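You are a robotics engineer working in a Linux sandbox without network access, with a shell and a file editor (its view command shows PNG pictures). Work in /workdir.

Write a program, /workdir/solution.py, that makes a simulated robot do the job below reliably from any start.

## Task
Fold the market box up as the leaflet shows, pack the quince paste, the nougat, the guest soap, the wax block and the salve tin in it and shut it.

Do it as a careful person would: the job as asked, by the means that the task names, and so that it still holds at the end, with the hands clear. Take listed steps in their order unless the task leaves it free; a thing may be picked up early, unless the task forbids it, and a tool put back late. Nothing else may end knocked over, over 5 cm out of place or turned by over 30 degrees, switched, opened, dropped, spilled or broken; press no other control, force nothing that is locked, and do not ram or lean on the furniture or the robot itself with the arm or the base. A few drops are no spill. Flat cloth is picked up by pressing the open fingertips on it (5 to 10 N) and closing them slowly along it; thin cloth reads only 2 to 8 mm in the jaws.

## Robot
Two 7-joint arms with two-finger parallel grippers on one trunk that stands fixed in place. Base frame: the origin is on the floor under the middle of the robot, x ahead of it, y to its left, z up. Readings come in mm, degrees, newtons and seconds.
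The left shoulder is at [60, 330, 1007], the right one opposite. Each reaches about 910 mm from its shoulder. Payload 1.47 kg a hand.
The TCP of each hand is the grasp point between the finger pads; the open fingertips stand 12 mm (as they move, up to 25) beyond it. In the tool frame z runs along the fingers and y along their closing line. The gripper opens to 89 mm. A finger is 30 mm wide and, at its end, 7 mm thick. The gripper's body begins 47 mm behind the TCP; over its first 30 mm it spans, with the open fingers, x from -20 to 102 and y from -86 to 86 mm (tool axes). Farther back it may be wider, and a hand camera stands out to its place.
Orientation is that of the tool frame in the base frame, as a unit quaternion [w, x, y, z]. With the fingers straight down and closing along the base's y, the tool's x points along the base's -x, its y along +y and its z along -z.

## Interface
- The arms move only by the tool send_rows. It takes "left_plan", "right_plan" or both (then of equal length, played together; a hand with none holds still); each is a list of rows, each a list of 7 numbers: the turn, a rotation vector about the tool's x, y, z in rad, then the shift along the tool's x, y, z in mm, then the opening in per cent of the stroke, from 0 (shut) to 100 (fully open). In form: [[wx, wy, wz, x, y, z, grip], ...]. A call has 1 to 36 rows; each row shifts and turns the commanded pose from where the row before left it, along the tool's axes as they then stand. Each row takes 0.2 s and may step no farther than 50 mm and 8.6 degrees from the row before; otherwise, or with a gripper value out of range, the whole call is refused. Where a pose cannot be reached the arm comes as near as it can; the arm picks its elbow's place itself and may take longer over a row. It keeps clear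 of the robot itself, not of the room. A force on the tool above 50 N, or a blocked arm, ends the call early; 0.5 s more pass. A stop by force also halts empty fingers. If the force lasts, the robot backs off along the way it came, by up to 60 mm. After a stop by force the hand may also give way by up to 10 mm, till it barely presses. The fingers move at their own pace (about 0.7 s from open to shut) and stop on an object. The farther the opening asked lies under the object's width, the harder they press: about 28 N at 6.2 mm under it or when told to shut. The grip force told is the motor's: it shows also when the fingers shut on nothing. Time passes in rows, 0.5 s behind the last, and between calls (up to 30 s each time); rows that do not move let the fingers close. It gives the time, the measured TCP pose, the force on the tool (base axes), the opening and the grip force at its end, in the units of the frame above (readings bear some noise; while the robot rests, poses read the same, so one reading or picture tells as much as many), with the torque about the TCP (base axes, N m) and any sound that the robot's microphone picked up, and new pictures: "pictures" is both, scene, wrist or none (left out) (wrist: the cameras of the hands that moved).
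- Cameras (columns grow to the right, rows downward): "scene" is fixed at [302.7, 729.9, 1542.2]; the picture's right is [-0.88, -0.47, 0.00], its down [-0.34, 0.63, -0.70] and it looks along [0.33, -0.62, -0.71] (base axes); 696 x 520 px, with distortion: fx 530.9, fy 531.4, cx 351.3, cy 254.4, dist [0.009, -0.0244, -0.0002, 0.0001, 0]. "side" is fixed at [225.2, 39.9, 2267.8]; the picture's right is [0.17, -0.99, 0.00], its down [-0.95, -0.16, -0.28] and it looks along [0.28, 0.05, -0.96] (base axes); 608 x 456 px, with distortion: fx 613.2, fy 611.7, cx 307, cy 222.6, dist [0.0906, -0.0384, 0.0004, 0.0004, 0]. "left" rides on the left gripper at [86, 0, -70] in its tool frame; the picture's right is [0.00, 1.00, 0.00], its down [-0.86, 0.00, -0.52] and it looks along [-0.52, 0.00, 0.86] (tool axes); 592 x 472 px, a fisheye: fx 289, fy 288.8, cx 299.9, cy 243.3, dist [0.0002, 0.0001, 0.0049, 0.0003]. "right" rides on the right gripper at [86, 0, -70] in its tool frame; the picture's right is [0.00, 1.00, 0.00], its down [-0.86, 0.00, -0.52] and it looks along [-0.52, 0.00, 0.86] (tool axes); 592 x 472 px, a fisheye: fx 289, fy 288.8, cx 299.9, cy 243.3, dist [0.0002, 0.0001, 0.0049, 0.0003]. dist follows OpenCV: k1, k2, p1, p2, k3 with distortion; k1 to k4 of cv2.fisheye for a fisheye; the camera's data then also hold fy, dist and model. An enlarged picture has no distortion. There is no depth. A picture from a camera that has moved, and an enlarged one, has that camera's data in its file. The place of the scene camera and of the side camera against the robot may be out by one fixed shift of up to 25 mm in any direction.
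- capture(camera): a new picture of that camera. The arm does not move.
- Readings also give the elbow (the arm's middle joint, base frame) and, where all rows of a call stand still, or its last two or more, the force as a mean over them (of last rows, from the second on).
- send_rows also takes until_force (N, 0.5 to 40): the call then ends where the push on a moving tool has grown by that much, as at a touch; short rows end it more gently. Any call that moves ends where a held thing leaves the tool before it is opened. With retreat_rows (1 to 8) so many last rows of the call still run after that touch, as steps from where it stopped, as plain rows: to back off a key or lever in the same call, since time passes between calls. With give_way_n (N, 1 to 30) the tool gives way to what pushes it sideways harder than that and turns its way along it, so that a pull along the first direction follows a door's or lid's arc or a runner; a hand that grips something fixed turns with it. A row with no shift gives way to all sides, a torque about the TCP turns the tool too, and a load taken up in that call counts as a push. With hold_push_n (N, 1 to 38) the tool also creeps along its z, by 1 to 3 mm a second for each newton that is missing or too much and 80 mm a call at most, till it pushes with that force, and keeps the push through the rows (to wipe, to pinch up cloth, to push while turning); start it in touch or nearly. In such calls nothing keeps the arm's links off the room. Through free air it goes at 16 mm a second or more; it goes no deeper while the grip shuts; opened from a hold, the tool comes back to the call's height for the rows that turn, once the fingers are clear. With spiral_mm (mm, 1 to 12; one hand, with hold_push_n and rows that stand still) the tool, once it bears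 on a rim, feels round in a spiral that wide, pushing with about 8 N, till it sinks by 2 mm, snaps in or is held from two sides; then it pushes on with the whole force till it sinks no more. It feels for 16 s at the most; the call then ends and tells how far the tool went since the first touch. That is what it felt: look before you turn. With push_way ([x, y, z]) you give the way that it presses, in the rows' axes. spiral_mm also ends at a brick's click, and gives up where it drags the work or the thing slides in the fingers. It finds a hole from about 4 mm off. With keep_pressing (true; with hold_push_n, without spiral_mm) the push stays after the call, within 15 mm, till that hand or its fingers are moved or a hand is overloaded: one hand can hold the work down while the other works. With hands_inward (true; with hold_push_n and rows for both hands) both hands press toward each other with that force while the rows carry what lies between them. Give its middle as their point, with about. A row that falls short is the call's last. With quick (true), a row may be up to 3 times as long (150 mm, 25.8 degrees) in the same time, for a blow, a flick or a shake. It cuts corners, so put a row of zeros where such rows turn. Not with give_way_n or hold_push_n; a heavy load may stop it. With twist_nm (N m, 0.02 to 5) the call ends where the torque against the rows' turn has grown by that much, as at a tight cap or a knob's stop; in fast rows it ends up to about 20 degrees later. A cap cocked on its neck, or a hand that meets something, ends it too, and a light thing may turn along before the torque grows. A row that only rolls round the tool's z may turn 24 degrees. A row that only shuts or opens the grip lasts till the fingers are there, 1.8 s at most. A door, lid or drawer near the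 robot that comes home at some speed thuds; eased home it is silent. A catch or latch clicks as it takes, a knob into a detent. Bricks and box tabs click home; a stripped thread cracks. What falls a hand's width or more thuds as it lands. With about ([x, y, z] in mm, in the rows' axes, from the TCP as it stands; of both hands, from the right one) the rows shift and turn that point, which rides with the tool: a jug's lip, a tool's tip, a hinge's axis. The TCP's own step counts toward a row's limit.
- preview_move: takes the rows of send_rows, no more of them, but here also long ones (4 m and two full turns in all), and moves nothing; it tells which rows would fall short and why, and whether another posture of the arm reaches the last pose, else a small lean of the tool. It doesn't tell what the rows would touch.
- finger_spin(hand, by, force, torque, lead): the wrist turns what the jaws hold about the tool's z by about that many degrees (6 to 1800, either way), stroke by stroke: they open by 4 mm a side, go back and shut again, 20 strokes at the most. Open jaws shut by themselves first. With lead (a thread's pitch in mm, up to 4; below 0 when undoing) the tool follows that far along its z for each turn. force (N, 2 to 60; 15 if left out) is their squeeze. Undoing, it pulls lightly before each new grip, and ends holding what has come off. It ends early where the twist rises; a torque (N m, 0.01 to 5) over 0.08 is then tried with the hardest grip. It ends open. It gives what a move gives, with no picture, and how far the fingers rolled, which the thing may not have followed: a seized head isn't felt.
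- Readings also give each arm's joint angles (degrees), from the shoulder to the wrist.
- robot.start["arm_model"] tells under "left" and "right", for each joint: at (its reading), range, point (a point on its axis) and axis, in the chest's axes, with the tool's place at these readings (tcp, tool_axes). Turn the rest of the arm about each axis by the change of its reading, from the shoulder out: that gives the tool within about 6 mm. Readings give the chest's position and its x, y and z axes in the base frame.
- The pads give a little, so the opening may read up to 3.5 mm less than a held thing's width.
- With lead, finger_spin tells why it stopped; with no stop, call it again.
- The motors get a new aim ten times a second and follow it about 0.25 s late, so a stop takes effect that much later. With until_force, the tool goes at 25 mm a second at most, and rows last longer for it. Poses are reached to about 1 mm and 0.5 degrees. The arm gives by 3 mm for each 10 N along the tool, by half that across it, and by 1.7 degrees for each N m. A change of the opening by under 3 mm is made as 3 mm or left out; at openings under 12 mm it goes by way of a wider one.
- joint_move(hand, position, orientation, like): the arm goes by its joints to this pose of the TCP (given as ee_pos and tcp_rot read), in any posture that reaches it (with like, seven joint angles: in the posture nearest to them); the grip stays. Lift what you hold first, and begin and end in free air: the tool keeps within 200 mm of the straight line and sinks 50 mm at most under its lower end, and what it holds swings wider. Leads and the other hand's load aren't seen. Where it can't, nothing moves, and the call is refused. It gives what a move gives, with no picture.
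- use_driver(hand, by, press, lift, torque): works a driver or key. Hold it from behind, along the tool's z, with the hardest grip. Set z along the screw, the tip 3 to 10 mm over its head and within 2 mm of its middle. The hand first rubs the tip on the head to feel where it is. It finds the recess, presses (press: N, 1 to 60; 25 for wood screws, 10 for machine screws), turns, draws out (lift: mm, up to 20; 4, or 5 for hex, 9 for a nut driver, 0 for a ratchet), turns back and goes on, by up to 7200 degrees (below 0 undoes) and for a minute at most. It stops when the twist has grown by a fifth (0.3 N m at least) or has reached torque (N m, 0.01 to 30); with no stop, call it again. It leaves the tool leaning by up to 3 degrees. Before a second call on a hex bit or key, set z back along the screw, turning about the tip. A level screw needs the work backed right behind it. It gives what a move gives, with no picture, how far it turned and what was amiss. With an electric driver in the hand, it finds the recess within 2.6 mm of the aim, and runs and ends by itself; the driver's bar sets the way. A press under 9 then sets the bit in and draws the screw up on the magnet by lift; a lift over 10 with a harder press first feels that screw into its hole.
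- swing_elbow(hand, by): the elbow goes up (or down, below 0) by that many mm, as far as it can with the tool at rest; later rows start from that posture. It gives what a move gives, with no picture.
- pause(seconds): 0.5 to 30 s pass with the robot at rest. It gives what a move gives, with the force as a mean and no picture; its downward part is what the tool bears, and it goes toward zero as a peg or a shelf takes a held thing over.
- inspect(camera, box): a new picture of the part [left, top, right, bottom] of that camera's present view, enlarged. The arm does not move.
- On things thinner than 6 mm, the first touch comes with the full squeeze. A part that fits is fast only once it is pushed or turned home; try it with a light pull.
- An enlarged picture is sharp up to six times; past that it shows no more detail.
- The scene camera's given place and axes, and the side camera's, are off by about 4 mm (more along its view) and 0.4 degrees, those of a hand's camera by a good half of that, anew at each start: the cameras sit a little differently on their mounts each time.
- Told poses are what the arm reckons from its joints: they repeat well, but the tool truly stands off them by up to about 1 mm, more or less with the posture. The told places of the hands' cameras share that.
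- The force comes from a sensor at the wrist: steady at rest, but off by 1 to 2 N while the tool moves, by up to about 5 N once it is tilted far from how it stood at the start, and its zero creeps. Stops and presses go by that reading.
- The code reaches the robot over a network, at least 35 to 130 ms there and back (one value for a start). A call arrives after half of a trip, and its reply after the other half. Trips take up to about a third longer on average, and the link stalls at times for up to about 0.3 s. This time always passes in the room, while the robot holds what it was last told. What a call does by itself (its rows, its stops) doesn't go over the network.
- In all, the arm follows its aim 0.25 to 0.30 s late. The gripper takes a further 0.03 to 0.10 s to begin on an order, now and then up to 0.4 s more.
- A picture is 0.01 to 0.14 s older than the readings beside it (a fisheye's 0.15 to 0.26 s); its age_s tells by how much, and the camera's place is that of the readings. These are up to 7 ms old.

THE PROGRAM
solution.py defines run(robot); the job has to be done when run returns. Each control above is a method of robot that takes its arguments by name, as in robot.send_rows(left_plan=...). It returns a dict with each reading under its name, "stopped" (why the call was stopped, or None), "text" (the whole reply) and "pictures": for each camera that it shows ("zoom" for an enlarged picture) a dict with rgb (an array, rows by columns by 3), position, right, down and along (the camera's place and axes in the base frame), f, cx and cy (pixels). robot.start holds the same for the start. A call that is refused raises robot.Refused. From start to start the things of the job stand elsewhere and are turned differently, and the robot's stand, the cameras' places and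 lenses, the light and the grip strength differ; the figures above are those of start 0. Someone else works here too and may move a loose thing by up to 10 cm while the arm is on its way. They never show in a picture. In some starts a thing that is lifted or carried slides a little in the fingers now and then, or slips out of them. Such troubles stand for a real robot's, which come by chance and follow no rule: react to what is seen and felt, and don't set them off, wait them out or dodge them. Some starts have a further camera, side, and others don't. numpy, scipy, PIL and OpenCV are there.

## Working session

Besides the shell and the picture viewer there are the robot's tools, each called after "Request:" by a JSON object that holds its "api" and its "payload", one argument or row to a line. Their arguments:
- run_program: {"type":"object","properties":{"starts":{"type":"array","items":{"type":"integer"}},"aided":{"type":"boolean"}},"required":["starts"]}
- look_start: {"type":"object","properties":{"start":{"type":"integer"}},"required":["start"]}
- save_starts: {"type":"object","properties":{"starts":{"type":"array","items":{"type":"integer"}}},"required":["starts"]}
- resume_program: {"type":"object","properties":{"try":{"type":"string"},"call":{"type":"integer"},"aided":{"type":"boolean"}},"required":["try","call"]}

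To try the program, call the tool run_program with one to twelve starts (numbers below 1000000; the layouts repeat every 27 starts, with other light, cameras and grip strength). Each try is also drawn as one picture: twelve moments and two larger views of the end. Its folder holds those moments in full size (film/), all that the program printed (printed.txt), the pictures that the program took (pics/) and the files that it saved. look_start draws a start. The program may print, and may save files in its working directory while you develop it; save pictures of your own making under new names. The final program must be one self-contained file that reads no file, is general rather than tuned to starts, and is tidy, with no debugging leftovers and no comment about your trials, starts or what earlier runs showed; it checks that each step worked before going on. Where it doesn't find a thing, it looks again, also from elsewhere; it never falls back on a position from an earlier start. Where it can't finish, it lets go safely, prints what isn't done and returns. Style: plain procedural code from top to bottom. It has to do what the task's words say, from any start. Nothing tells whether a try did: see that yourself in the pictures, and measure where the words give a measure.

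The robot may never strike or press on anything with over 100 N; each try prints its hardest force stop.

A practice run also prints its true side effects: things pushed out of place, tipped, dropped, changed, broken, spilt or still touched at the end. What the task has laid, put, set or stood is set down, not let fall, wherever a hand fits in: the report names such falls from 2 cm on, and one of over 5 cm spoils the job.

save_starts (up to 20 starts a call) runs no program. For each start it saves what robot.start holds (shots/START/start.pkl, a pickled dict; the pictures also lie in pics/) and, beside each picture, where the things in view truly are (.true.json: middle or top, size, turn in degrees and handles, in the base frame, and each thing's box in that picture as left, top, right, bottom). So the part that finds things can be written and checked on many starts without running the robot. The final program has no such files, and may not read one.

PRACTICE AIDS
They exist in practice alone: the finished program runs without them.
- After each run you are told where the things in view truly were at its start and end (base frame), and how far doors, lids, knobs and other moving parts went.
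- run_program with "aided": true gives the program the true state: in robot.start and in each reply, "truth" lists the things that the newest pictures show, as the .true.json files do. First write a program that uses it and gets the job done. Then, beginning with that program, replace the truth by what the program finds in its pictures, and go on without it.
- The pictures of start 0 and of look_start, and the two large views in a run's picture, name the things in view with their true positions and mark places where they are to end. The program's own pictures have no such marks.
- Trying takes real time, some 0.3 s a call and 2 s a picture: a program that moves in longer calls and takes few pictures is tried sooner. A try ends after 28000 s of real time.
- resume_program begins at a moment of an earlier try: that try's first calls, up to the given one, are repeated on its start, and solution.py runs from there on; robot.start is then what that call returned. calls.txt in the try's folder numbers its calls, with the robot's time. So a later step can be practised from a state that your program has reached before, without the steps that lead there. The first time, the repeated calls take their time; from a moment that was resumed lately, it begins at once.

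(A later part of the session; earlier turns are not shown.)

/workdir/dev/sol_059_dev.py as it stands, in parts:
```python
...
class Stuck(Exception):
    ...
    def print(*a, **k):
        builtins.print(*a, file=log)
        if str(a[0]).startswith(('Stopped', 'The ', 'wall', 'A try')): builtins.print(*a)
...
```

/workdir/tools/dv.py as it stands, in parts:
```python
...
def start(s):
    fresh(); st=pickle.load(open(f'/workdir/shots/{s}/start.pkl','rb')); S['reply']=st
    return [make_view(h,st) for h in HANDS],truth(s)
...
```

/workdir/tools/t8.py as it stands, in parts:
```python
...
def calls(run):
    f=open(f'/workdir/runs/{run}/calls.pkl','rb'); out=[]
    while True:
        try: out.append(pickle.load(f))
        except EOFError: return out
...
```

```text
start 108: the program ran to its end; ended at 505 s after 302 calls; force stops 0; side effects: none; picture: runs/060_start108/film.png
truly, at the start (base frame, mm): market box middle [598.0, 13.0, 741.0], turned -31.0 degrees; quince paste middle [572.0, -224.0, 750.0], turned 167.0 degrees; market box inside top [599.0, 14.0, 742.0], turned -31.0 degrees; nougat middle [752.0, -178.0, 750.0], turned -158.0 degrees; guest soap middle [674.0, -334.0, 750.0], turned 112.0 degrees; wax block middle [673.0, 368.0, 750.0], turned 31.0 degrees; salve tin middle [662.0, 502.0, 750.0], turned 63.0 degrees; market box inner wall middle [519.0, -117.0, 741.0], turned to -0.0 degrees (shut 90.0, open 0.0); market box wall top middle [533.0, -93.0, 741.0], turned to -0.0 degrees (shut 90.0, open 0.0); market box left front ear middle [452.0, -12.0, 741.0], turned to -0.0 degrees (shut 90.0, open 0.0); market box front wall middle [548.0, -69.0, 741.0], turned to -0.0 degrees (shut 90.0, open 0.0); market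 box left back ear middle [553.0, 152.0, 741.0], turned to 0.0 degrees (shut 90.0, open 0.0); market box left side middle [503.0, 71.0, 741.0], turned to -0.0 degrees (shut 90.0, open 0.0); market box right front ear middle [642.0, -128.0, 741.0], turned to -0.0 degrees (shut 90.0, open 0.0); market box left lid wing middle [611.0, 229.0, 741.0], turned to 0.0 degrees (shut 90.0, open 0.0); market box right side middle [693.0, -45.0, 741.0], turned to -0.0 degrees (shut 90.0, open 0.0)
truly, at the end (base frame, mm): market box middle [527.0, -17.0, 741.0], turned 0.0 degrees; quince paste middle [568.0, -44.0, 752.0], turned 0.0 degrees; market box inside top [527.0, -15.0, 742.0], turned 0.0 degrees; nougat middle [489.0, -45.0, 752.0], turned 3.0 degrees; guest soap middle [527.0, 13.0, 752.0], turned -90.0 degrees; wax block middle [475.0, 9.0, 752.0], turned -1.0 degrees; salve tin middle [582.0, 7.0, 752.0], turned 44.0 degrees; market box wall top middle [527.0, -85.0, 792.0], turned to 83.6 degrees (shut 90.0, open 0.0); market box left front ear middle [470.0, -85.0, 767.0], turned to 89.6 degrees (shut 90.0, open 0.0); market box front wall middle [527.0, -88.0, 767.0], turned to 89.5 degrees (shut 90.0, open 0.0); market box inner wall middle [527.0, -82.0, 768.0], turned to 95.6 degrees (shut 90.0, open 0.0); market box lid flap middle [527.0, -78.0, 770.0], turned to 87.4 degrees (shut 90.0, open 0.0); market box left back ear middle [468.0, 51.0, 766.0], turned to 90.1 degrees (shut 90.0, open 0.0); market box right front ear middle [584.0, -85.0, 767.0], turned to 89.6 degrees (shut 90.0, open 0.0); market box back wall middle [527.0, 55.0, 767.0], turned to 87.9 degrees (shut 90.0, open 0.0); market box left lid wing middle [446.0, -14.0, 772.0], turned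 to 93.5 degrees (shut 90.0, open 0.0)
truly, parts that move: market box inner wall turns from 90 (shut) to 0 (open) degrees: -0 at the start, -0 to 108.5 on the way, 95.6 at the end; market box wall top turns from 90 (shut) to 0 (open) degrees: -0 at the start, -0 to 100 on the way, 83.6 at the end; market box left front ear turns from 90 (shut) to 0 (open) degrees: -0 at the start, -4 to 168.3 on the way, 89.6 at the end; market box front wall turns from 90 (shut) to 0 (open) degrees: -0 at the start, -0.7 to 91 on the way, 89.5 at the end; market box left back ear turns from 90 (shut) to 0 (open) degrees: 0 at the start, -4 to 170.2 on the way, 90.1 at the end; market box left side turns from 90 (shut) to 0 (open) degrees: -0 at the start, -0 to 138.2 on the way, 89.8 at the end; market box right front ear turns from 90 (shut) to 0 (open) degrees: -0 at the start, -3.1 to 168.7 on the way, 89.6 at the end; market box left lid wing turns from 90 (shut) to 0 (open) degrees: 0 at the start, -0.2 to 172 on the way, 93.5 at the end
The box is folded, packed and shut.

start 109: the program ran to its end; ended at 573 s after 358 calls; force stops 0; side effects: none; picture: runs/060_start109/film.png
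truly, at the start (base frame, mm): market box middle [585.0, 69.0, 741.0], turned -15.0 degrees; quince paste middle [573.0, -157.0, 750.0], turned -180.0 degrees; market box inside top [586.0, 70.0, 742.0], turned -15.0 degrees; nougat middle [709.0, -175.0, 750.0], turned -174.0 degrees; guest soap middle [467.0, -119.0, 750.0], turned -143.0 degrees; wax block middle [618.0, 461.0, 750.0], turned 120.0 degrees; salve tin middle [523.0, 412.0, 750.0], turned -89.0 degrees; market box left front ear middle [452.0, 4.0, 741.0], turned to -0.0 degrees (shut 90.0, open 0.0); market box inner wall middle [546.0, -78.0, 741.0], turned to -0.0 degrees (shut 90.0, open 0.0); market box wall top middle [553.0, -51.0, 741.0], turned to -0.0 degrees (shut 90.0, open 0.0); market box front wall middle [560.0, -24.0, 741.0], turned to -0.0 degrees (shut 90.0, open 0.0); market box left back ear middle [503.0, 190.0, 741.0], turned to 0.0 degrees (shut 90.0, open 0.0); market box left lid wing middle [537.0, 280.0, 741.0], turned to 0.0 degrees (shut 90.0, open 0.0); market box left side middle [477.0, 98.0, 741.0], turned to 0.0 degrees (shut 90.0, open 0.0); market box right front ear middle [668.0, -54.0, 741.0], turned to -0.0 degrees (shut 90.0, open 0.0); market box lid middle [634.0, 250.0, 741.0], turned to 0.0 degrees (shut 90.0, open 0.0)
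truly, at the end (base frame, mm): market box middle [525.0, -17.0, 741.0], turned 0.0 degrees; market box inside top [525.0, -16.0, 742.0], turned 0.0 degrees; nougat middle [485.0, -50.0, 752.0], turned 0.0 degrees; guest soap middle [528.0, 12.0, 752.0], turned 89.0 degrees; market box wall top middle [525.0, -85.0, 792.0], turned to 85.0 degrees (shut 90.0, open 0.0); market box left front ear middle [468.0, -85.0, 767.0], turned to 89.6 degrees (shut 90.0, open 0.0); market box front wall middle [525.0, -88.0, 767.0], turned to 89.5 degrees (shut 90.0, open 0.0); market box inner wall middle [525.0, -82.0, 767.0], turned to 94.1 degrees (shut 90.0, open 0.0); market box lid flap middle [525.0, -78.0, 770.0], turned to 87.7 degrees (shut 90.0, open 0.0); market box left back ear middle [466.0, 50.0, 766.0], turned to 90.1 degrees (shut 90.0, open 0.0); market box right front ear middle [582.0, -85.0, 767.0], turned to 89.6 degrees (shut 90.0, open 0.0); market box back wall middle [525.0, 54.0, 767.0], turned to 88.1 degrees (shut 90.0, open 0.0); market box left lid wing middle [444.0, -15.0, 772.0], turned to 92.3 degrees (shut 90.0, open 0.0); market box left side middle [439.0, -17.0, 767.0], turned to 89.8 degrees (shut 90.0, open 0.0); market box right back ear middle [584.0, 51.0, 767.0], turned to 89.5 degrees (shut 90.0, open 0.0); market box lid middle [525.0, -11.0, 791.0], turned to 92.2 degrees (shut 90.0, open 0.0)
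truly, parts that move: market box left front ear turns from 90 (shut) to 0 (open) degrees: -0 at the start, -5.8 to 169.4 on the way, 89.6 at the end; market box inner wall turns from 90 (shut) to 0 (open) degrees: -0 at the start, -0.1 to 108.2 on the way, 94.1 at the end; market box wall top turns from 90 (shut) to 0 (open) degrees: -0 at the start, -0.2 to 100.3 on the way, 85 at the end; market box front wall turns from 90 (shut) to 0 (open) degrees: -0 at the start, -0.7 to 90.8 on the way, 89.5 at the end; market box left back ear turns from 90 (shut) to 0 (open) degrees: 0 at the start, -5.8 to 170.1 on the way, 90.1 at the end; market box left lid wing turns from 90 (shut) to 0 (open) degrees: 0 at the start, -0.1 to 172 on the way, 92.3 at the end; market box left side turns from 90 (shut) to 0 (open) degrees: 0 at the start, 0 to 139.2 on the way, 89.8 at the end; market box right front ear turns from 90 (shut) to 0 (open) degrees: -0 at the start, -4.4 to 169.4 on the way, 89.6 at the end
The box is folded, packed and shut.

start 111: the program ran to its end; ended at 569 s after 340 calls; force stops 0; side effects: none; picture: runs/060_start111/film.png
truly, at the start (base frame, mm): market box middle [601.0, 21.0, 741.0], turned 21.0 degrees; quince paste middle [695.0, -334.0, 750.0], turned -152.0 degrees; market box inside top [600.0, 22.0, 742.0], turned 21.0 degrees; nougat middle [876.0, -127.0, 750.0], turned 141.0 degrees; guest soap middle [528.0, -212.0, 750.0], turned 110.0 degrees; wax block middle [602.0, 415.0, 750.0], turned 79.0 degrees; salve tin middle [563.0, 552.0, 750.0], turned -7.0 degrees; market box left lid wing middle [437.0, 162.0, 741.0], turned to 0.0 degrees (shut 90.0, open 0.0); market box lid middle [533.0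, 196.0, 741.0], turned to -0.0 degrees (shut 90.0, open 0.0); market box lid flap middle [502.0, 277.0, 741.0], turned to 0.0 degrees (shut 90.0, open 0.0); market box left back ear middle [462.0, 70.0, 741.0], turned to 0.0 degrees (shut 90.0, open 0.0); market box back wall middle [566.0, 110.0, 741.0], turned to -0.0 degrees (shut 90.0, open 0.0); market box right lid wing middle [627.0, 235.0, 741.0], turned to 0.0 degrees (shut 90.0, open 0.0); market box left front ear middle [531.0, -110.0, 741.0], turned to -0.0 degrees (shut 90.0, open 0.0); market box right back ear middle [670.0, 150.0, 741.0], turned to 0.0 degrees (shut 90.0, open 0.0); market box left side middle [496.0, -19.0, 741.0], turned to 0.0 degrees (shut 90.0, open 0.0)
truly, at the end (base frame, mm): market box middle [547.0, 53.0, 741.0], turned -90.0 degrees; quince paste middle [520.0, 13.0, 752.0], turned -90.0 degrees; market box inside top [549.0, 53.0, 742.0], turned -90.0 degrees; nougat middle [521.0, 92.0, 752.0], turned -90.0 degrees; guest soap middle [553.0, -156.0, 750.0], turned 147.0 degrees; wax block middle [572.0, 109.0, 752.0], turned -30.0 degrees; salve tin middle [573.0, 4.0, 752.0], turned -123.0 degrees; market box right side middle [548.0, -34.0, 767.0], turned to 88.9 degrees (shut 90.0, open 0.0); market box right back ear middle [616.0, -6.0, 767.0], turned to 89.0 degrees (shut 90.0, open 0.0); market box right front ear middle [480.0, -5.0, 767.0], turned to 89.6 degrees (shut 90.0, open 0.0); market box right lid wing middle [712.0, -28.0, 819.0], turned to 93.4 degrees (shut 90.0, open 0.0); market box wall top middle [479.0, 53.0, 792.0], turned to 83.8 degrees (shut 90.0, open 0.0); market box inner wall middle [483.0, 53.0, 768.0], turned to 95.3 degrees (shut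 90.0, open 0.0); market box front wall middle [477.0, 53.0, 767.0], turned to 89.5 degrees (shut 90.0, open 0.0); market box back wall middle [640.0, 53.0, 754.0], turned to 30.9 degrees (shut 90.0, open 0.0); market box lid middle [719.0, 53.0, 801.0], turned to -0.6 degrees (shut 90.0, open 0.0)
truly, parts that move: market box left lid wing turns from 90 (shut) to 0 (open) degrees: 0 at the start, -0.1 to 172 on the way, 93.3 at the end; market box lid turns from 90 (shut) to 0 (open) degrees: -0 at the start, -0.7 to 3.6 on the way, -0.6 at the end; market box lid flap turns from 90 (shut) to 0 (open) degrees: 0 at the start, 0 to 92.7 on the way, 44.1 at the end; market box left back ear turns from 90 (shut) to 0 (open) degrees: 0 at the start, -3.9 to 169.7 on the way, 87.1 at the end; market box back wall turns from 90 (shut) to 0 (open) degrees: -0 at the start, -1.8 to 90.5 on the way, 30.9 at the end; market box right lid wing turns from 90 (shut) to 0 (open) degrees: 0 at the start, 0 to 172 on the way, 93.4 at the end; market box left front ear turns from 90 (shut) to 0 (open) degrees: -0 at the start, -3.9 to 168.4 on the way, 89.6 at the end; market box right back ear turns from 90 (shut) to 0 (open) degrees: 0 at the start, -6.1 to 168.8 on the way, 89 at the end
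A try was broken off: right hand out of reach, approached as far as the arm can: row 3 (row 3: joint 5, 7 at its end (1 is at the shoulder); short by 3.0 mm and 9.0 degrees).
A try was broken off: right hand out of reach, approached as far as the arm can: row 8 (row 8: joint 6, 7 at its end (1 is at the shoulder); short by 8.0 mm and 4.0 degrees).
Stopped: right hand out of reach, approached as far as the arm can: row 2 (row 2: joint 6, 7 at its end (1 is at the shoulder); short by 72.0 mm and 0.0 degrees). Not done: packing the goods, shutting the box.
The right hand could not be lifted clear: right hand out of reach, approached as far as the arm can: row 1 (row 1: joint 6, 7 at its end (1 is at the shoulder); short by 12.0 mm and 0.0 degrees)

start 110: the program ran to its end; ended at 531 s after 317 calls; force stops 0; side effects: none; picture: runs/060_start110/film.png
truly, at the start (base frame, mm): market box middle [583.0, 140.0, 741.0], turned 143.0 degrees; quince paste middle [482.0, -309.0, 750.0], turned 31.0 degrees; market box inside top [582.0, 139.0, 742.0], turned 143.0 degrees; nougat middle [602.0, -261.0, 750.0], turned -73.0 degrees; guest soap middle [681.0, -291.0, 750.0], turned -156.0 degrees; wax block middle [498.0, 378.0, 750.0], turned -94.0 degrees; salve tin middle [556.0, 549.0, 750.0], turned -21.0 degrees; market box right side middle [494.0, 207.0, 741.0], turned to 0.0 degrees (shut 90.0, open 0.0); market box right front ear middle [552.0, 284.0, 741.0], turned to -0.0 degrees (shut 90.0, open 0.0); market box right back ear middle [437.0, 130.0, 741.0], turned to 0.0 degrees (shut 90.0, open 0.0); market box left lid wing middle [550.0, -74.0, 741.0], turned to 0.0 degrees (shut 90.0, open 0.0); market box front wall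 middle [641.0, 217.0, 741.0], turned to -0.0 degrees (shut 90.0, open 0.0); market box wall top middle [658.0, 239.0, 741.0], turned to -0.0 degrees (shut 90.0, open 0.0); market box inner wall middle [674.0, 261.0, 741.0], turned to -0.0 degrees (shut 90.0, open 0.0); market box back wall middle [526.0, 63.0, 741.0], turned to -0.0 degrees (shut 90.0, open 0.0); market box left back ear middle [615.0, -3.0, 741.0], turned to 0.0 degrees (shut 90.0, open 0.0)
truly, at the end (base frame, mm): market box middle [526.0, -17.0, 741.0], turned 0.0 degrees; quince paste middle [565.0, -47.0, 752.0], turned 178.0 degrees; market box inside top [526.0, -16.0, 742.0], turned 0.0 degrees; nougat middle [487.0, -50.0, 752.0], turned -179.0 degrees; guest soap middle [529.0, 13.0, 752.0], turned 89.0 degrees; wax block middle [474.0, 8.0, 752.0], turned -121.0 degrees; salve tin middle [578.0, 5.0, 752.0], turned -45.0 degrees; market box wall top middle [525.0, -85.0, 792.0], turned to 84.0 degrees (shut 90.0, open 0.0); market box left front ear middle [468.0, -85.0, 766.0], turned to 89.6 degrees (shut 90.0, open 0.0); market box front wall middle [525.0, -88.0, 767.0], turned to 89.5 degrees (shut 90.0, open 0.0); market box inner wall middle [525.0, -82.0, 767.0], turned to 95.1 degrees (shut 90.0, open 0.0); market box lid flap middle [525.0, -78.0, 770.0], turned to 87.0 degrees (shut 90.0, open 0.0); market box left back ear middle [468.0, 51.0, 766.0], turned to 89.5 degrees (shut 90.0, open 0.0); market box right front ear middle [583.0, -86.0, 767.0], turned to 89.6 degrees (shut 90.0, open 0.0); market box back wall middle [526.0, 54.0, 767.0], turned to 87.6 degrees (shut 90.0, open 0.0); market box left lid wing middle [444.0, -14.0, 772.0], turned to 92.2 degrees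 (shut 90.0, open 0.0)
truly, parts that move: market box right side turns from 90 (shut) to 0 (open) degrees: 0 at the start, -5.8 to 138.1 on the way, 88.9 at the end; market box right front ear turns from 90 (shut) to 0 (open) degrees: -0 at the start, -3.9 to 169.3 on the way, 89.6 at the end; market box right back ear turns from 90 (shut) to 0 (open) degrees: 0 at the start, -3.9 to 172 on the way, 89.6 at the end; market box left lid wing turns from 90 (shut) to 0 (open) degrees: 0 at the start, 0 to 172 on the way, 92.2 at the end; market box front wall turns from 90 (shut) to 0 (open) degrees: -0 at the start, -0.7 to 91 on the way, 89.5 at the end; market box wall top turns from 90 (shut) to 0 (open) degrees: -0 at the start, -0 to 99.6 on the way, 84 at the end; market box inner wall turns from 90 (shut) to 0 (open) degrees: -0 at the start, -0 to 108.3 on the way, 95.1 at the end; market box back wall turns from 90 (shut) to 0 (open) degrees: -0 at the start, -2 to 90.5 on the way, 87.6 at the end
The box is folded, packed and shut.

start 121: the program ran to its end; ended at 478 s after 281 calls; force stops 0; side effects: none; picture: runs/060_start121/film.png
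truly, at the start (base frame, mm): market box middle [608.0, 203.0, 741.0], turned -160.0 degrees; quince paste middle [596.0, -115.0, 750.0], turned -62.0 degrees; market box inside top [609.0, 201.0, 742.0], turned -160.0 degrees; nougat middle [637.0, -267.0, 750.0], turned -175.0 degrees; guest soap middle [739.0, -149.0, 750.0], turned 56.0 degrees; wax block middle [731.0, 423.0, 750.0], turned -2.0 degrees; salve tin middle [575.0, 580.0, 750.0], turned 56.0 degrees; market box right front ear middle [470.0, 255.0, 741.0], turned to -0.0 degrees (shut 90.0, open 0.0); market box right side middle [503.0, 164.0, 741.0], turned to 0.0 degrees (shut 90.0, open 0.0); market box front wall middle [575.0, 293.0, 741.0], turned to -0.0 degrees (shut 90.0, open 0.0); market box wall top middle [565.0, 319.0, 741.0], turned to -0.0 degrees (shut 90.0, open 0.0); market box inner wall middle [556.0, 345.0, 741.0], turned to -0.0 degrees (shut 90.0, open 0.0); market box right back ear middle [537.0, 75.0, 741.0], turned to 0.0 degrees (shut 90.0, open 0.0); market box back wall middle [641.0, 113.0, 741.0], turned to -0.0 degrees (shut 90.0, open 0.0)
truly, at the end (base frame, mm): market box middle [579.0, -17.0, 741.0], turned 0.0 degrees; quince paste middle [617.0, -46.0, 752.0], turned 179.0 degrees; market box inside top [579.0, -15.0, 742.0], turned 0.0 degrees; nougat middle [541.0, -47.0, 752.0], turned 3.0 degrees; guest soap middle [578.0, 13.0, 752.0], turned -91.0 degrees; wax block middle [526.0, 10.0, 752.0], turned -1.0 degrees; salve tin middle [631.0, 4.0, 752.0], turned 27.0 degrees; market box left front ear middle [522.0, -85.0, 766.0], turned to 89.6 degrees (shut 90.0, open 0.0); market box wall top middle [579.0, -85.0, 792.0], turned to 84.2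 degrees (shut 90.0, open 0.0); market box front wall middle [579.0, -87.0, 767.0], turned to 89.5 degrees (shut 90.0, open 0.0); market box inner wall middle [579.0, -81.0, 767.0], turned to 95.0 degrees (shut 90.0, open 0.0); market box lid flap middle [579.0, -78.0, 768.0], turned to 87.4 degrees (shut 90.0, open 0.0); market box left back ear middle [520.0, 51.0, 766.0], turned to 89.5 degrees (shut 90.0, open 0.0); market box back wall middle [579.0, 55.0, 767.0], turned to 88.4 degrees (shut 90.0, open 0.0); market box right front ear middle [636.0, -85.0, 767.0], turned to 89.6 degrees (shut 90.0, open 0.0); market box left side middle [493.0, -17.0, 767.0], turned to 90.1 degrees (shut 90.0, open 0.0)
truly, parts that move: market box right front ear turns from 90 (shut) to 0 (open) degrees: -0 at the start, -6 to 169.2 on the way, 89.6 at the end; market box right side turns from 90 (shut) to 0 (open) degrees: 0 at the start, 0 to 139.3 on the way, 88.9 at the end; market box front wall turns from 90 (shut) to 0 (open) degrees: -0 at the start, -0.7 to 91 on the way, 89.5 at the end; market box wall top turns from 90 (shut) to 0 (open) degrees: -0 at the start, -0 to 99.5 on the way, 84.2 at the end; market box inner wall turns from 90 (shut) to 0 (open) degrees: -0 at the start, -0 to 107.6 on the way, 95 at the end; market box right back ear turns from 90 (shut) to 0 (open) degrees: 0 at the start, -6 to 170.2 on the way, 89.5 at the end; market box back wall turns from 90 (shut) to 0 (open) degrees: -0 at the start, -1.8 to 90.5 on the way, 88.4 at the end; market box left front ear turns from 90 (shut) to 0 (open) degrees: -0 at the start, -5.1 to 170 on the way, 89.6 at the end
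The box is folded, packed and shut.

start 133: the program ran to its end; ended at 522 s after 309 calls; force stops 0; side effects: none; picture: runs/060_start133/film.png
truly, at the start (base frame, mm): market box middle [588.0, 154.0, 741.0], turned -158.0 degrees; quince paste middle [433.0, -95.0, 750.0], turned -101.0 degrees; market box inside top [588.0, 153.0, 742.0], turned -158.0 degrees; nougat middle [447.0, -215.0, 750.0], turned -50.0 degrees; guest soap middle [691.0, -235.0, 750.0], turned 102.0 degrees; wax block middle [737.0, 335.0, 750.0], turned -62.0 degrees; salve tin middle [519.0, 494.0, 750.0], turned 31.0 degrees; market box right lid wing middle [566.0, -60.0, 741.0], turned to 0.0 degrees (shut 90.0, open 0.0); market box right back ear middle [521.0, 24.0, 741.0], turned to 0.0 degrees (shut 90.0, open 0.0); market box right front ear middle [448.0, 202.0, 741.0], turned to -0.0 degrees (shut 90.0, open 0.0); market box inner wall middle [531.0, 295.0, 741.0], turned to -0.0 degrees (shut 90.0, open 0.0); market box wall top middle [541.0, 269.0, 741.0], turned to -0.0 degrees (shut 90.0, open 0.0); market box front wall middle [552.0, 243.0, 741.0], turned to -0.0 degrees (shut 90.0, open 0.0); market box right side middle [484.0, 113.0, 741.0], turned to -0.0 degrees (shut 90.0, open 0.0); market box lid middle [658.0, -19.0, 741.0], turned to 0.0 degrees (shut 90.0, open 0.0); market box lid flap middle [691.0, -100.0, 741.0], turned to 0.0 degrees (shut 90.0, open 0.0)
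truly, at the end (base frame, mm): market box middle [478.0, -18.0, 741.0], turned 0.0 degrees; quince paste middle [515.0, -47.0, 752.0], turned 0.0 degrees; market box inside top [478.0, -16.0, 742.0], turned 0.0 degrees; nougat middle [440.0, -50.0, 752.0], turned -178.0 degrees; guest soap middle [478.0, 10.0, 752.0], turned -91.0 degrees; wax block middle [427.0, 7.0, 752.0], turned -61.0 degrees; market box wall top middle [477.0, -86.0, 792.0], turned to 84.8 degrees (shut 90.0, open 0.0); market box left front ear middle [420.0, -85.0, 767.0], turned to 89.6 degrees (shut 90.0, open 0.0); market box front wall middle [477.0, -89.0, 767.0], turned to 89.5 degrees (shut 90.0, open 0.0); market box inner wall middle [477.0, -83.0, 767.0], turned to 94.4 degrees (shut 90.0, open 0.0); market box lid flap middle [477.0, -79.0, 769.0], turned to 87.9 degrees (shut 90.0, open 0.0); market box right front ear middle [534.0, -86.0, 767.0], turned to 89.6 degrees (shut 90.0, open 0.0); market box left back ear middle [419.0, 50.0, 766.0], turned to 89.5 degrees (shut 90.0, open 0.0); market box back wall middle [478.0, 53.0, 767.0], turned to 88.7 degrees (shut 90.0, open 0.0); market box right back ear middle [537.0, 50.0, 767.0], turned to 89.5 degrees (shut 90.0, open 0.0); market box lid middle [478.0, -12.0, 791.0], turned to 92.1 degrees (shut 90.0, open 0.0)
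truly, parts that move: market box right lid wing turns from 90 (shut) to 0 (open) degrees: 0 at the start, -1.5 to 172 on the way, 92.1 at the end; market box right back ear turns from 90 (shut) to 0 (open) degrees: 0 at the start, -2.9 to 168.8 on the way, 89.5 at the end; market box right front ear turns from 90 (shut) to 0 (open) degrees: -0 at the start, -2.9 to 169.4 on the way, 89.6 at the end; market box inner wall turns from 90 (shut) to 0 (open) degrees: -0 at the start, -0 to 108.1 on the way, 94.4 at the end; market box wall top turns from 90 (shut) to 0 (open) degrees: -0 at the start, -0 to 99.6 on the way, 84.8 at the end; market box front wall turns from 90 (shut) to 0 (open) degrees: -0 at the start, -0.7 to 91 on the way, 89.5 at the end; market box right side turns from 90 (shut) to 0 (open) degrees: -0 at the start, -0 to 137.5 on the way, 88.9 at the end; market box lid turns from 90 (shut) to 0 (open) degrees: 0 at the start, -0.6 to 92.1 on the way, 92.1 at the end
The box is folded, packed and shut.

start 115: the program ran to its end; ended at 550 s after 334 calls; force stops 0; side effects: none; picture: runs/060_start115/film.png
truly, at the start (base frame, mm): market box middle [547.0, -26.0, 741.0], turned 3.0 degrees; quince paste middle [521.0, -247.0, 750.0], turned 78.0 degrees; market box inside top [547.0, -24.0, 742.0], turned 3.0 degrees; nougat middle [488.0, -377.0, 750.0], turned 101.0 degrees; guest soap middle [788.0, -285.0, 750.0], turned 64.0 degrees; wax block middle [562.0, 324.0, 750.0], turned 92.0 degrees; salve tin middle [573.0, 409.0, 750.0], turned -58.0 degrees; market box left lid wing middle [436.0, 160.0, 741.0], turned to 0.0 degrees (shut 90.0, open 0.0); market box left front ear middle [440.0, -128.0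, 741.0], turned to -0.0 degrees (shut 90.0, open 0.0); market box lid middle [538.0, 162.0, 741.0], turned to 0.0 degrees (shut 90.0, open 0.0); market box left back ear middle [431.0, 64.0, 741.0], turned to 0.0 degrees (shut 90.0, open 0.0); market box lid flap middle [533.0, 249.0, 741.0], turned to 0.0 degrees (shut 90.0, open 0.0); market box inner wall middle [554.0, -177.0, 741.0], turned to -0.0 degrees (shut 90.0, open 0.0); market box wall top middle [553.0, -150.0, 741.0], turned to -0.0 degrees (shut 90.0, open 0.0); market box back wall middle [542.0, 70.0, 741.0], turned to -0.0 degrees (shut 90.0, open 0.0); market box front wall middle [551.0, -122.0, 741.0], turned to -0.0 degrees (shut 90.0, open 0.0)
truly, at the end (base frame, mm): market box middle [529.0, -15.0, 741.0], turned -1.0 degrees; quince paste middle [567.0, -44.0, 752.0], turned 179.0 degrees; market box inside top [529.0, -14.0, 742.0], turned -1.0 degrees; nougat middle [490.0, -45.0, 752.0], turned 2.0 degrees; guest soap middle [530.0, 13.0, 752.0], turned -92.0 degrees; wax block middle [478.0, 10.0, 752.0], turned 119.0 degrees; salve tin middle [582.0, 7.0, 752.0], turned -77.0 degrees; market box wall top middle [528.0, -83.0, 792.0], turned to 83.8 degrees (shut 90.0, open 0.0); market box left front ear middle [471.0, -82.0, 766.0], turned to 89.6 degrees (shut 90.0, open 0.0); market box front wall middle [528.0, -86.0, 767.0], turned to 89.5 degrees (shut 90.0, open 0.0); market box inner wall middle [528.0, -80.0, 767.0], turned to 95.3 degrees (shut 90.0, open 0.0); market box lid flap middle [528.0, -76.0, 770.0], turned to 87.5 degrees (shut 90.0, open 0.0); market box left back ear middle [472.0, 54.0, 766.0], turned to 89.5 degrees (shut 90.0, open 0.0); market box right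 front ear middle [586.0, -84.0, 767.0], turned to 89.6 degrees (shut 90.0, open 0.0); market box back wall middle [531.0, 56.0, 767.0], turned to 87.9 degrees (shut 90.0, open 0.0); market box right back ear middle [590.0, 52.0, 767.0], turned to 89.5 degrees (shut 90.0, open 0.0)
truly, parts that move: market box left lid wing turns from 90 (shut) to 0 (open) degrees: 0 at the start, -0.1 to 172 on the way, 92.5 at the end; market box left front ear turns from 90 (shut) to 0 (open) degrees: -0 at the start, -3.4 to 169.3 on the way, 89.6 at the end; market box lid turns from 90 (shut) to 0 (open) degrees: 0 at the start, -0.8 to 92.3 on the way, 92.3 at the end; market box left back ear turns from 90 (shut) to 0 (open) degrees: 0 at the start, -3.4 to 171.3 on the way, 89.5 at the end; market box lid flap turns from 90 (shut) to 0 (open) degrees: 0 at the start, 0 to 104.9 on the way, 87.5 at the end; market box inner wall turns from 90 (shut) to 0 (open) degrees: -0 at the start, -0 to 107.8 on the way, 95.3 at the end; market box wall top turns from 90 (shut) to 0 (open) degrees: -0 at the start, -0.1 to 99.8 on the way, 83.8 at the end; market box back wall turns from 90 (shut) to 0 (open) degrees: -0 at the start, -1.7 to 90.5 on the way, 87.9 at the end
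The box is folded, packed and shut.

start 119: the program ran to its end; ended at 523 s after 315 calls; force stops 0; side effects: none; picture: runs/060_start119/film.png
truly, at the start (base frame, mm): market box middle [490.0, -111.0, 741.0], turned 12.0 degrees; quince paste middle [719.0, -424.0, 750.0], turned -180.0 degrees; market box inside top [490.0, -109.0, 742.0], turned 12.0 degrees; nougat middle [677.0, -297.0, 750.0], turned 27.0 degrees; guest soap middle [630.0, -427.0, 750.0], turned -119.0 degrees; wax block middle [499.0, 371.0, 750.0], turned -34.0 degrees; salve tin middle [502.0, 265.0, 750.0], turned -16.0 degrees; market box left front ear middle [401.0, -229.0, 741.0], turned to -0.0 degrees (shut 90.0, open 0.0); market box inner wall middle [522.0, -259.0, 741.0], turned to -0.0 degrees (shut 90.0, open 0.0); market box wall top middle [516.0, -232.0, 741.0], turned to -0.0 degrees (shut 90.0, open 0.0); market box front wall middle [510.0, -205.0, 741.0], turned to -0.0 degrees (shut 90.0, open 0.0); market box lid flap middle [433.0, 158.0, 741.0], turned to 0.0 degrees (shut 90.0, open 0.0); market box lid middle [451.0, 73.0, 741.0], turned to -0.0 degrees (shut 90.0, open 0.0); market box left side middle [381.0, -134.0, 741.0], turned to -0.0 degrees (shut 90.0, open 0.0); market box right lid wing middle [550.0, 97.0, 741.0], turned to 0.0 degrees (shut 90.0, open 0.0); market box left lid wing middle [351.0, 55.0, 741.0], turned to 0.0 degrees (shut 90.0, open 0.0)
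truly, at the end (base frame, mm): market box middle [476.0, -16.0, 741.0], turned 0.0 degrees; quince paste middle [515.0, -45.0, 752.0], turned -1.0 degrees; market box inside top [476.0, -15.0, 742.0], turned 0.0 degrees; nougat middle [438.0, -48.0, 752.0], turned -177.0 degrees; guest soap middle [478.0, 12.0, 752.0], turned 90.0 degrees; wax block middle [425.0, 9.0, 752.0], turned -60.0 degrees; salve tin middle [530.0, 7.0, 752.0], turned -8.0 degrees; market box wall top middle [477.0, -84.0, 792.0], turned to 84.3 degrees (shut 90.0, open 0.0); market box left front ear middle [420.0, -85.0, 766.0], turned to 89.6 degrees (shut 90.0, open 0.0); market box front wall middle [477.0, -87.0, 767.0], turned to 89.5 degrees (shut 90.0, open 0.0); market box inner wall middle [477.0, -81.0, 767.0], turned to 94.8 degrees (shut 90.0, open 0.0); market box lid flap middle [477.0, -77.0, 770.0], turned to 88.0 degrees (shut 90.0, open 0.0); market box right front ear middle [534.0, -84.0, 767.0], turned to 89.6 degrees (shut 90.0, open 0.0); market box back wall middle [476.0, 55.0, 767.0], turned to 88.3 degrees (shut 90.0, open 0.0); market box left back ear middle [417.0, 50.0, 766.0], turned to 91.3 degrees (shut 90.0, open 0.0); market box right back ear middle [535.0, 52.0, 767.0], turned to 89.5 degrees (shut 90.0, open 0.0)
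truly, parts that move: market box left front ear turns from 90 (shut) to 0 (open) degrees: -0 at the start, -9.2 to 168.1 on the way, 89.6 at the end; market box inner wall turns from 90 (shut) to 0 (open) degrees: -0 at the start, -0 to 107.8 on the way, 94.8 at the end; market box wall top turns from 90 (shut) to 0 (open) degrees: -0 at the start, -0 to 100 on the way, 84.3 at the end; market box front wall turns from 90 (shut) to 0 (open) degrees: -0 at the start, -0.7 to 91 on the way, 89.5 at the end; market box lid flap turns from 90 (shut) to 0 (open) degrees: 0 at the start, 0 to 104.2 on the way, 88 at the end; market box lid turns from 90 (shut) to 0 (open) degrees: -0 at the start, -0.8 to 91.9 on the way, 91.9 at the end; market box left side turns from 90 (shut) to 0 (open) degrees: -0 at the start, -5.4 to 138.7 on the way, 89.9 at the end; market box right lid wing turns from 90 (shut) to 0 (open) degrees: 0 at the start, 0 to 172 on the way, 92.5 at the end
The box is folded, packed and shut.

start 125: the program ran to its end; ended at 560 s after 339 calls; force stops 0; side effects: none; picture: runs/060_start125/film.png
truly, at the start (base frame, mm): market box middle [629.0, 45.0, 741.0], turned -3.0 degrees; quince paste middle [658.0, -265.0, 750.0], turned -93.0 degrees; market box inside top [629.0, 47.0, 742.0], turned -3.0 degrees; nougat middle [710.0, -386.0, 750.0], turned -15.0 degrees; guest soap middle [869.0, -343.0, 750.0], turned 30.0 degrees; wax block middle [700.0, 416.0, 750.0], turned 117.0 degrees; salve tin middle [849.0, 282.0, 750.0], turned 55.0 degrees
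truly, at the end (base frame, mm): market box middle [624.0, -15.0, 741.0], turned -1.0 degrees; quince paste middle [663.0, -45.0, 752.0], turned -1.0 degrees; market box inside top [624.0, -14.0, 742.0], turned -1.0 degrees; nougat middle [584.0, -42.0, 752.0], turned 179.0 degrees; guest soap middle [625.0, 13.0, 752.0], turned 90.0 degrees; wax block middle [570.0, 8.0, 752.0], turned 119.0 degrees; salve tin middle [675.0, 9.0, 752.0], turned 49.0 degrees; market box left front ear middle [566.0, -83.0, 766.0], turned to 89.6 degrees (shut 90.0, open 0.0); market box wall top middle [623.0, -84.0, 792.0], turned to 84.3 degrees (shut 90.0, open 0.0); market box front wall middle [623.0, -86.0, 767.0], turned to 89.5 degrees (shut 90.0, open 0.0); market box left back ear middle [566.0, 53.0, 766.0], turned to 89.5 degrees (shut 90.0, open 0.0); market box inner wall middle [623.0, -80.0, 767.0], turned to 94.9 degrees (shut 90.0, open 0.0); market box lid flap middle [623.0, -76.0, 769.0], turned to 86.6 degrees (shut 90.0, open 0.0); market box back wall middle [624.0, 56.0, 767.0], turned to 87.7 degrees (shut 90.0, open 0.0); market box left side middle [537.0, -15.0, 767.0], turned to 89.9 degrees (shut 90.0, open 0.0); market box left lid wing middle [542.0, -11.0, 771.0], turned to 92.8 degrees (shut 90.0, open 0.0)
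truly, parts that move: market box lid flap turns from 90 (shut) to 0 (open) degrees: 0 at the start, 0 to 105.9 on the way, 86.6 at the end; market box left lid wing turns from 90 (shut) to 0 (open) degrees: 0 at the start, -0.1 to 172 on the way, 92.8 at the end; market box lid turns from 90 (shut) to 0 (open) degrees: 0 at the start, -0.7 to 93.2 on the way, 93.2 at the end; market box inner wall turns from 90 (shut) to 0 (open) degrees: -0 at the start, -0 to 108.2 on the way, 94.9 at the end; market box back wall turns from 90 (shut) to 0 (open) degrees: -0 at the start, -1.6 to 90.5 on the way, 87.7 at the end; market box wall top turns from 90 (shut) to 0 (open) degrees: -0 at the start, -0 to 99.5 on the way, 84.3 at the end; market box front wall turns from 90 (shut) to 0 (open) degrees: -0 at the start, -0.7 to 91 on the way, 89.5 at the end; market box left back ear turns from 90 (shut) to 0 (open) degrees: 0 at the start, -6.2 to 169.8 on the way, 89.5 at the end
The box is folded, packed and shut.
```

```bash
cd /workdir; ls runs/060_start111; tail -75 runs/060_start111/calls.txt | cut -c1-200; ls runs/060_start111/pics | grep png | tail -14
```

```text
calls.txt
film
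film.png
pics
printed.txt
solution.py
266 451.2 s pause
267 451.6 s capture
268 453.5 s send_rows
269 455.0 s send_rows
270 455.9 s send_rows
271 457.7 s send_rows
272 462.5 s send_rows
273 462.9 s capture
274 464.0 s send_rows
275 467.4 s send_rows
276 468.6 s send_rows
277 469.9 s send_rows
278 470.3 s capture
279 473.6 s send_rows
280 474.0 s capture
281 475.1 s send_rows
282 476.6 s send_rows
283 478.0 s send_rows
284 479.2 s send_rows
285 484.9 s send_rows
286 485.3 s capture
287 486.3 s send_rows
288 489.6 s send_rows
289 490.9 s send_rows
290 492.2 s send_rows
291 492.6 s capture
292 495.5 s send_rows
293 495.9 s capture
294 497.0 s send_rows
295 498.6 s send_rows
296 500.0 s send_rows
297 501.8 s send_rows
298 506.1 s send_rows
299 507.4 s pause
300 508.6 s send_rows
301 509.0 s capture
302 512.1 s send_rows
303 513.5 s pause
304 513.9 s capture
305 514.0 s capture
306 516.3 s send_rows
307 519.8 s send_rows
308 521.1 s pause
309 521.5 s capture
310 522.8 s send_rows
311 524.4 s send_rows
312 526.6 s send_rows
313 528.4 s send_rows
314 532.1 s send_rows
315 533.4 s send_rows
316 534.6 s send_rows
317 535.7 s send_rows
318 536.1 s capture
319 538.1 s send_rows
320 540.4 s send_rows
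321 541.9 s send_rows
322 545.0 s send_rows
323 545.4 s capture
324 545.5 s capture
325 547.6 s send_rows
326 549.5 s send_rows
327 549.9 s capture
328 551.0 s send_rows
329 552.4 s send_rows
330 553.8 s send_rows
331 555.3 s send_rows
332 557.6 s send_rows
333 559.1 s send_rows
334 560.6 s send_rows
335 562.0 s send_rows
336 563.7 s send_rows
337 564.9 s send_rows
338 566.7 s send_rows
339 568.2 s send_rows
340 569.1 s send_rows
314_left.png
319_left.png
321_left.png
328_left.png
333_left.png
335_right.png
344_right.png
347_left.png
348_right.png
352_right.png
362_right.png
367_left.png
368_right.png
371_right.png
```

View /workdir/runs/060_start111/film.png

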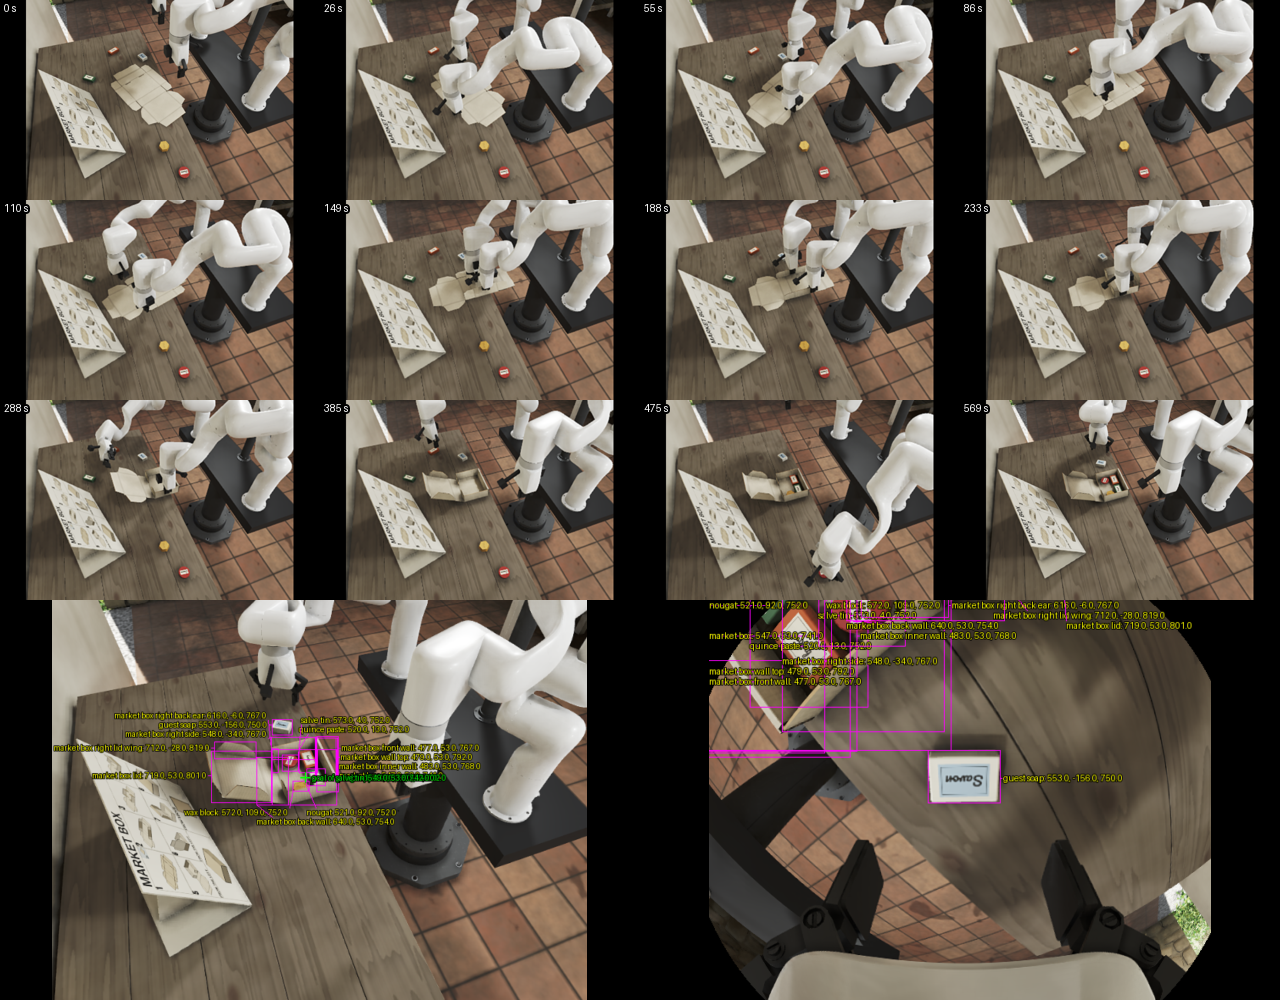

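```bash
cd /workdir && cat > tools/joints.py <<'EOF'
import pickle,sys,glob,re,numpy as np
def load(d):
    f=open(d+'/calls.pkl','rb'); C=[]
    while True:
        try: C.append(pickle.load(f))
        except EOFError: return C
if __name__=='__main__':
    d=glob.glob('runs/'+sys.argv[1])[0]; hand=sys.argv[2]; a,b=int(sys.argv[3]),int(sys.argv[4])
    names={int(m.group(1)):m.group(2) for m in re.finditer(r'^#(\d+) \d+s (\w+)',open(d+'/log.txt').read(),re.M)}
    last=None
    for n,name,kw,q0,r in load(d):
        q=np.round(r[hand+'_joint angles']).astype(int)
        if a<=n<=b and (last is None or np.abs(q-last).max()>12):
            print(n,names.get(n),np.round(r[hand+'_ee_pos']).astype(int).tolist(),q.tolist()); last=q
EOF
grep "STEP" runs/054_start30/log.txt | tail -3; python3 tools/joints.py 054_start30 right 190 330; python3 - <<'EOF'
import sys,glob,re,numpy as np
sys.path.insert(0,'tools')
from joints import load
import pickle
s=pickle.load(open('shots/0/start.pkl','rb'))
print([j['range'] for j in s['arm_model']['right']['joints']] if 'joints' in s['arm_model']['right'] else s['arm_model']['right'])
for d in sorted(glob.glob('runs/05[49]_*')):
    t=open(d+'/log.txt').read()
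    m=re.search(r'STEP 9 \w+ after call (\d+)',t); 
    if not m: continue
    m2=re.search(r'STEP 10 \w+ after call (\d+)',t)
    a=int(m.group(1)); b=int(m2.group(1)) if m2 else 999
    out=d[5:]
    for h in ('left','right'):
        Q=np.array([r[h+'_joint angles'] for n,_,_,_,r in load(d) if a<=n<=b])
        out+=' | '+' '.join('J%d %d..%d'%(i+1,Q[:,i].min(),Q[:,i].max()) for i in (2,4,5,6))
    print(out)
EOF
```

```text
==== STEP 8 set_for_packing after call 216  wall 1033
==== STEP 9 pack_goods after call 226  wall 1061
==== STEP 10 shut_box after call 317  wall 1372
190 press_down [672, -81, 770] [-11, 54, 32, 87, 23, 40, -100]
191 wing_in [672, -6, 776] [25, 53, -1, 71, 18, 51, 14]
195 tray_down [486, 37, 774] [42, 29, -4, 116, 35, 29, 99]
196 from_above [556, -55, 1015] [39, 18, -13, 86, 4, 76, 86]
197 unwind [556, -55, 1015] [22, 18, 8, 86, -3, 76, 91]
201 wing_in [600, 13, 887] [18, 30, 10, 96, 23, 45, 105]
204 wing_in [662, 12, 777] [18, 51, 9, 79, 22, 42, 100]
210 wing_in [616, -139, 877] [5, 25, 8, 103, 26, 50, 88]
212 from_above [554, -55, 1016] [20, 18, 10, 87, -3, 76, 94]
217 carry_box [412, 50, 843] [36, 18, 12, 115, -5, 47, 142]
222 carry_box [480, 50, 790] [32, 32, 11, 104, -8, 45, 137]
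227 take [687, -335, 813] [-11, 41, 14, 85, -11, 55, -23]
233 pack_good [520, 9, 831] [9, 32, 32, 102, -21, 52, -40]
240 take [864, -135, 807] [-5, 76, 35, 45, 0, 34, -56]
246 shift_good [787, -179, 772] [12, 53, 2, 93, 14, -9, -14]
251 take [788, -179, 804] [18, 54, -9, 70, 11, 39, -6]
257 shift_good [685, -190, 772] [20, 38, -8, 104, 11, 20, -8]
262 take [684, -188, 814] [9, 43, 6, 82, -4, 56, -88]
268 pack_good [521, 90, 832] [36, 38, 9, 86, -6, 56, -44]
275 take [433, -361, 1008] [12, -20, -14, 130, -6, 70, 0]
302 take [518, -214, 808] [20, 15, -6, 127, 2, 38, -8]
308 pack_good [578, 52, 828] [29, 43, 10, 79, -8, 59, -50]
315 pack_goods [548, 56, 883] [52, 35, -19, 84, 12, 63, 122]
318 carry_box [479, 52, 844] [61, 28, -21, 103, 12, 52, 124]
323 carry_box [578, -89, 790] [29, 32, -5, 103, 4, 44, 22]
328 lid_down [580, -142, 841] [14, 24, -6, 113, 51, 50, 64]
{'at': [-26.9, 7.67, -15.22, 99.02, 2.1, 73.47, 137.51], 'range': [[-175.0, 175.0], [-116.0, 118.0], [-175.0, 175.0], [-3.0, 181.0], [-175.0, 175.0], [-95.0, 178.0], [-175.0, 175.0]], 'point': [[60.0, -330.0, 0.0], [60.0, -330.0, 0.0], [94.9, -347.7, 290.4], [133.4, -382.7, 283.6], [393.4, -617.7, 261.2], [393.4, -617.7, 261.2], [449.5, -669.2, 164.3]], 'axis': [[0.0, 0.0, 1.0], [0.4524, 0.8918, 0.0], [0.119, -0.0603, 0.9911], [0.6685, 0.7429, -0.035], [0.7064, -0.649, -0.2825], [0.6766, 0.7363, 0.0002], [0.0017, -0.0013, -1.0]], 'slides': [False, False, False, False, False, False, False], 'tcp': [449.7, -669.4, 14.5], 'tool_axes': [[-1.0, 0.0015, -0.0017], [0.0015, 1.0, -0.0013], [0.0017, -0.0013, -1.0]]}
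054_start28 | J3 -34..1 J5 -12..27 J6 32..70 J7 -73..6 | J3 0..43 J5 -32..6 J6 35..70 J7 -75..134
054_start30 | J3 6..37 J5 -29..8 J6 39..70 J7 -54..16 | J3 -18..35 J5 -25..14 J6 -9..70 J7 -88..121
054_start33 | J3 5..33 J5 -24..4 J6 32..70 J7 -53..8 | J3 3..26 J5 -20..1 J6 38..69 J7 -54..-6
054_start34 | J3 -37..-5 J5 -14..26 J6 37..71 J7 -71..8 | J3 1..51 J5 -41..8 J6 28..70 J7 -43..137
054_start35 | J3 -13..23 J5 -18..8 J6 35..73 J7 -59..19 | J3 3..40 J5 -35..6 J6 11..73 J7 -46..130
054_start38 | J3 -19..42 J5 -28..9 J6 28..73 J7 -70..70 | J3 1..41 J5 -30..3 J6 35..73 J7 -41..138
054_start39 | J3 -11..-7 J5 -4..10 J6 31..69 J7 -3..-1 | J3 -2..35 J5 -29..6 J6 37..69 J7 -46..89
054_start44 | J3 -8..18 J5 -16..7 J6 19..89 J7 -58..4 | J3 -26..25 J5 -20..23 J6 12..90 J7 -88..116
054_start52 | J3 -19..21 J5 -13..14 J6 32..69 J7 -60..1 | J3 4..51 J5 -39..9 J6 27..70 J7 -39..142
059_start10 | J3 4..37 J5 -31..8 J6 32..69 J7 -48..34 | J3 18..62 J5 -54..11 J6 41..73 J7 -40..138
059_start14 | J3 5..36 J5 -29..7 J6 34..70 J7 -52..15 | J3 7..45 J5 -37..11 J6 33..70 J7 -71..130
059_start15 | J3 -16..11 J5 -8..10 J6 34..69 J7 -65..-1 | J3 -1..34 J5 -29..1 J6 19..69 J7 -77..130
059_start16 | J3 3..30 J5 -24..4 J6 32..69 J7 -56..9 | J3 -3..29 J5 -23..2 J6 8..69 J7 -49..126
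059_start18 | J3 -35..-10 J5 -13..25 J6 30..71 J7 -69..6 | J3 -41..1 J5 -8..23 J6 28..70 J7 -92..115
059_start19 | J3 6..37 J5 -30..7 J6 35..70 J7 -52..17 | J3 -6..43 J5 -36..5 J6 31..69 J7 -46..132
059_start21 | J3 -32..3 J5 -14..19 J6 28..71 J7 -69..7 | J3 -10..19 J5 -14..5 J6 27..69 J7 -81..128
059_start22 | J3 -10..21 J5 -16..4 J6 31..69 J7 -57..-1 | J3 -2..36 J5 -28..4 J6 34..69 J7 -43..131
059_start33 | J3 0..29 J5 -21..3 J6 8..69 J7 -56..2 | J3 -4..27 J5 -23..2 J6 43..69 J7 -52..126
059_start35 | J3 4..36 J5 -29..7 J6 35..70 J7 -52..25 | J3 4..43 J5 -37..1 J6 12..69 J7 -44..133
059_start39 | J3 -9..21 J5 -18..9 J6 9..70 J7 -57..5 | J3 -14..20 J5 -17..9 J6 37..69 J7 -84..117
059_start9 | J3 -10..17 J5 -15..8 J6 38..71 J7 -59..0 | J3 4..49 J5 -45..12 J6 11..74 J7 -75..130
```

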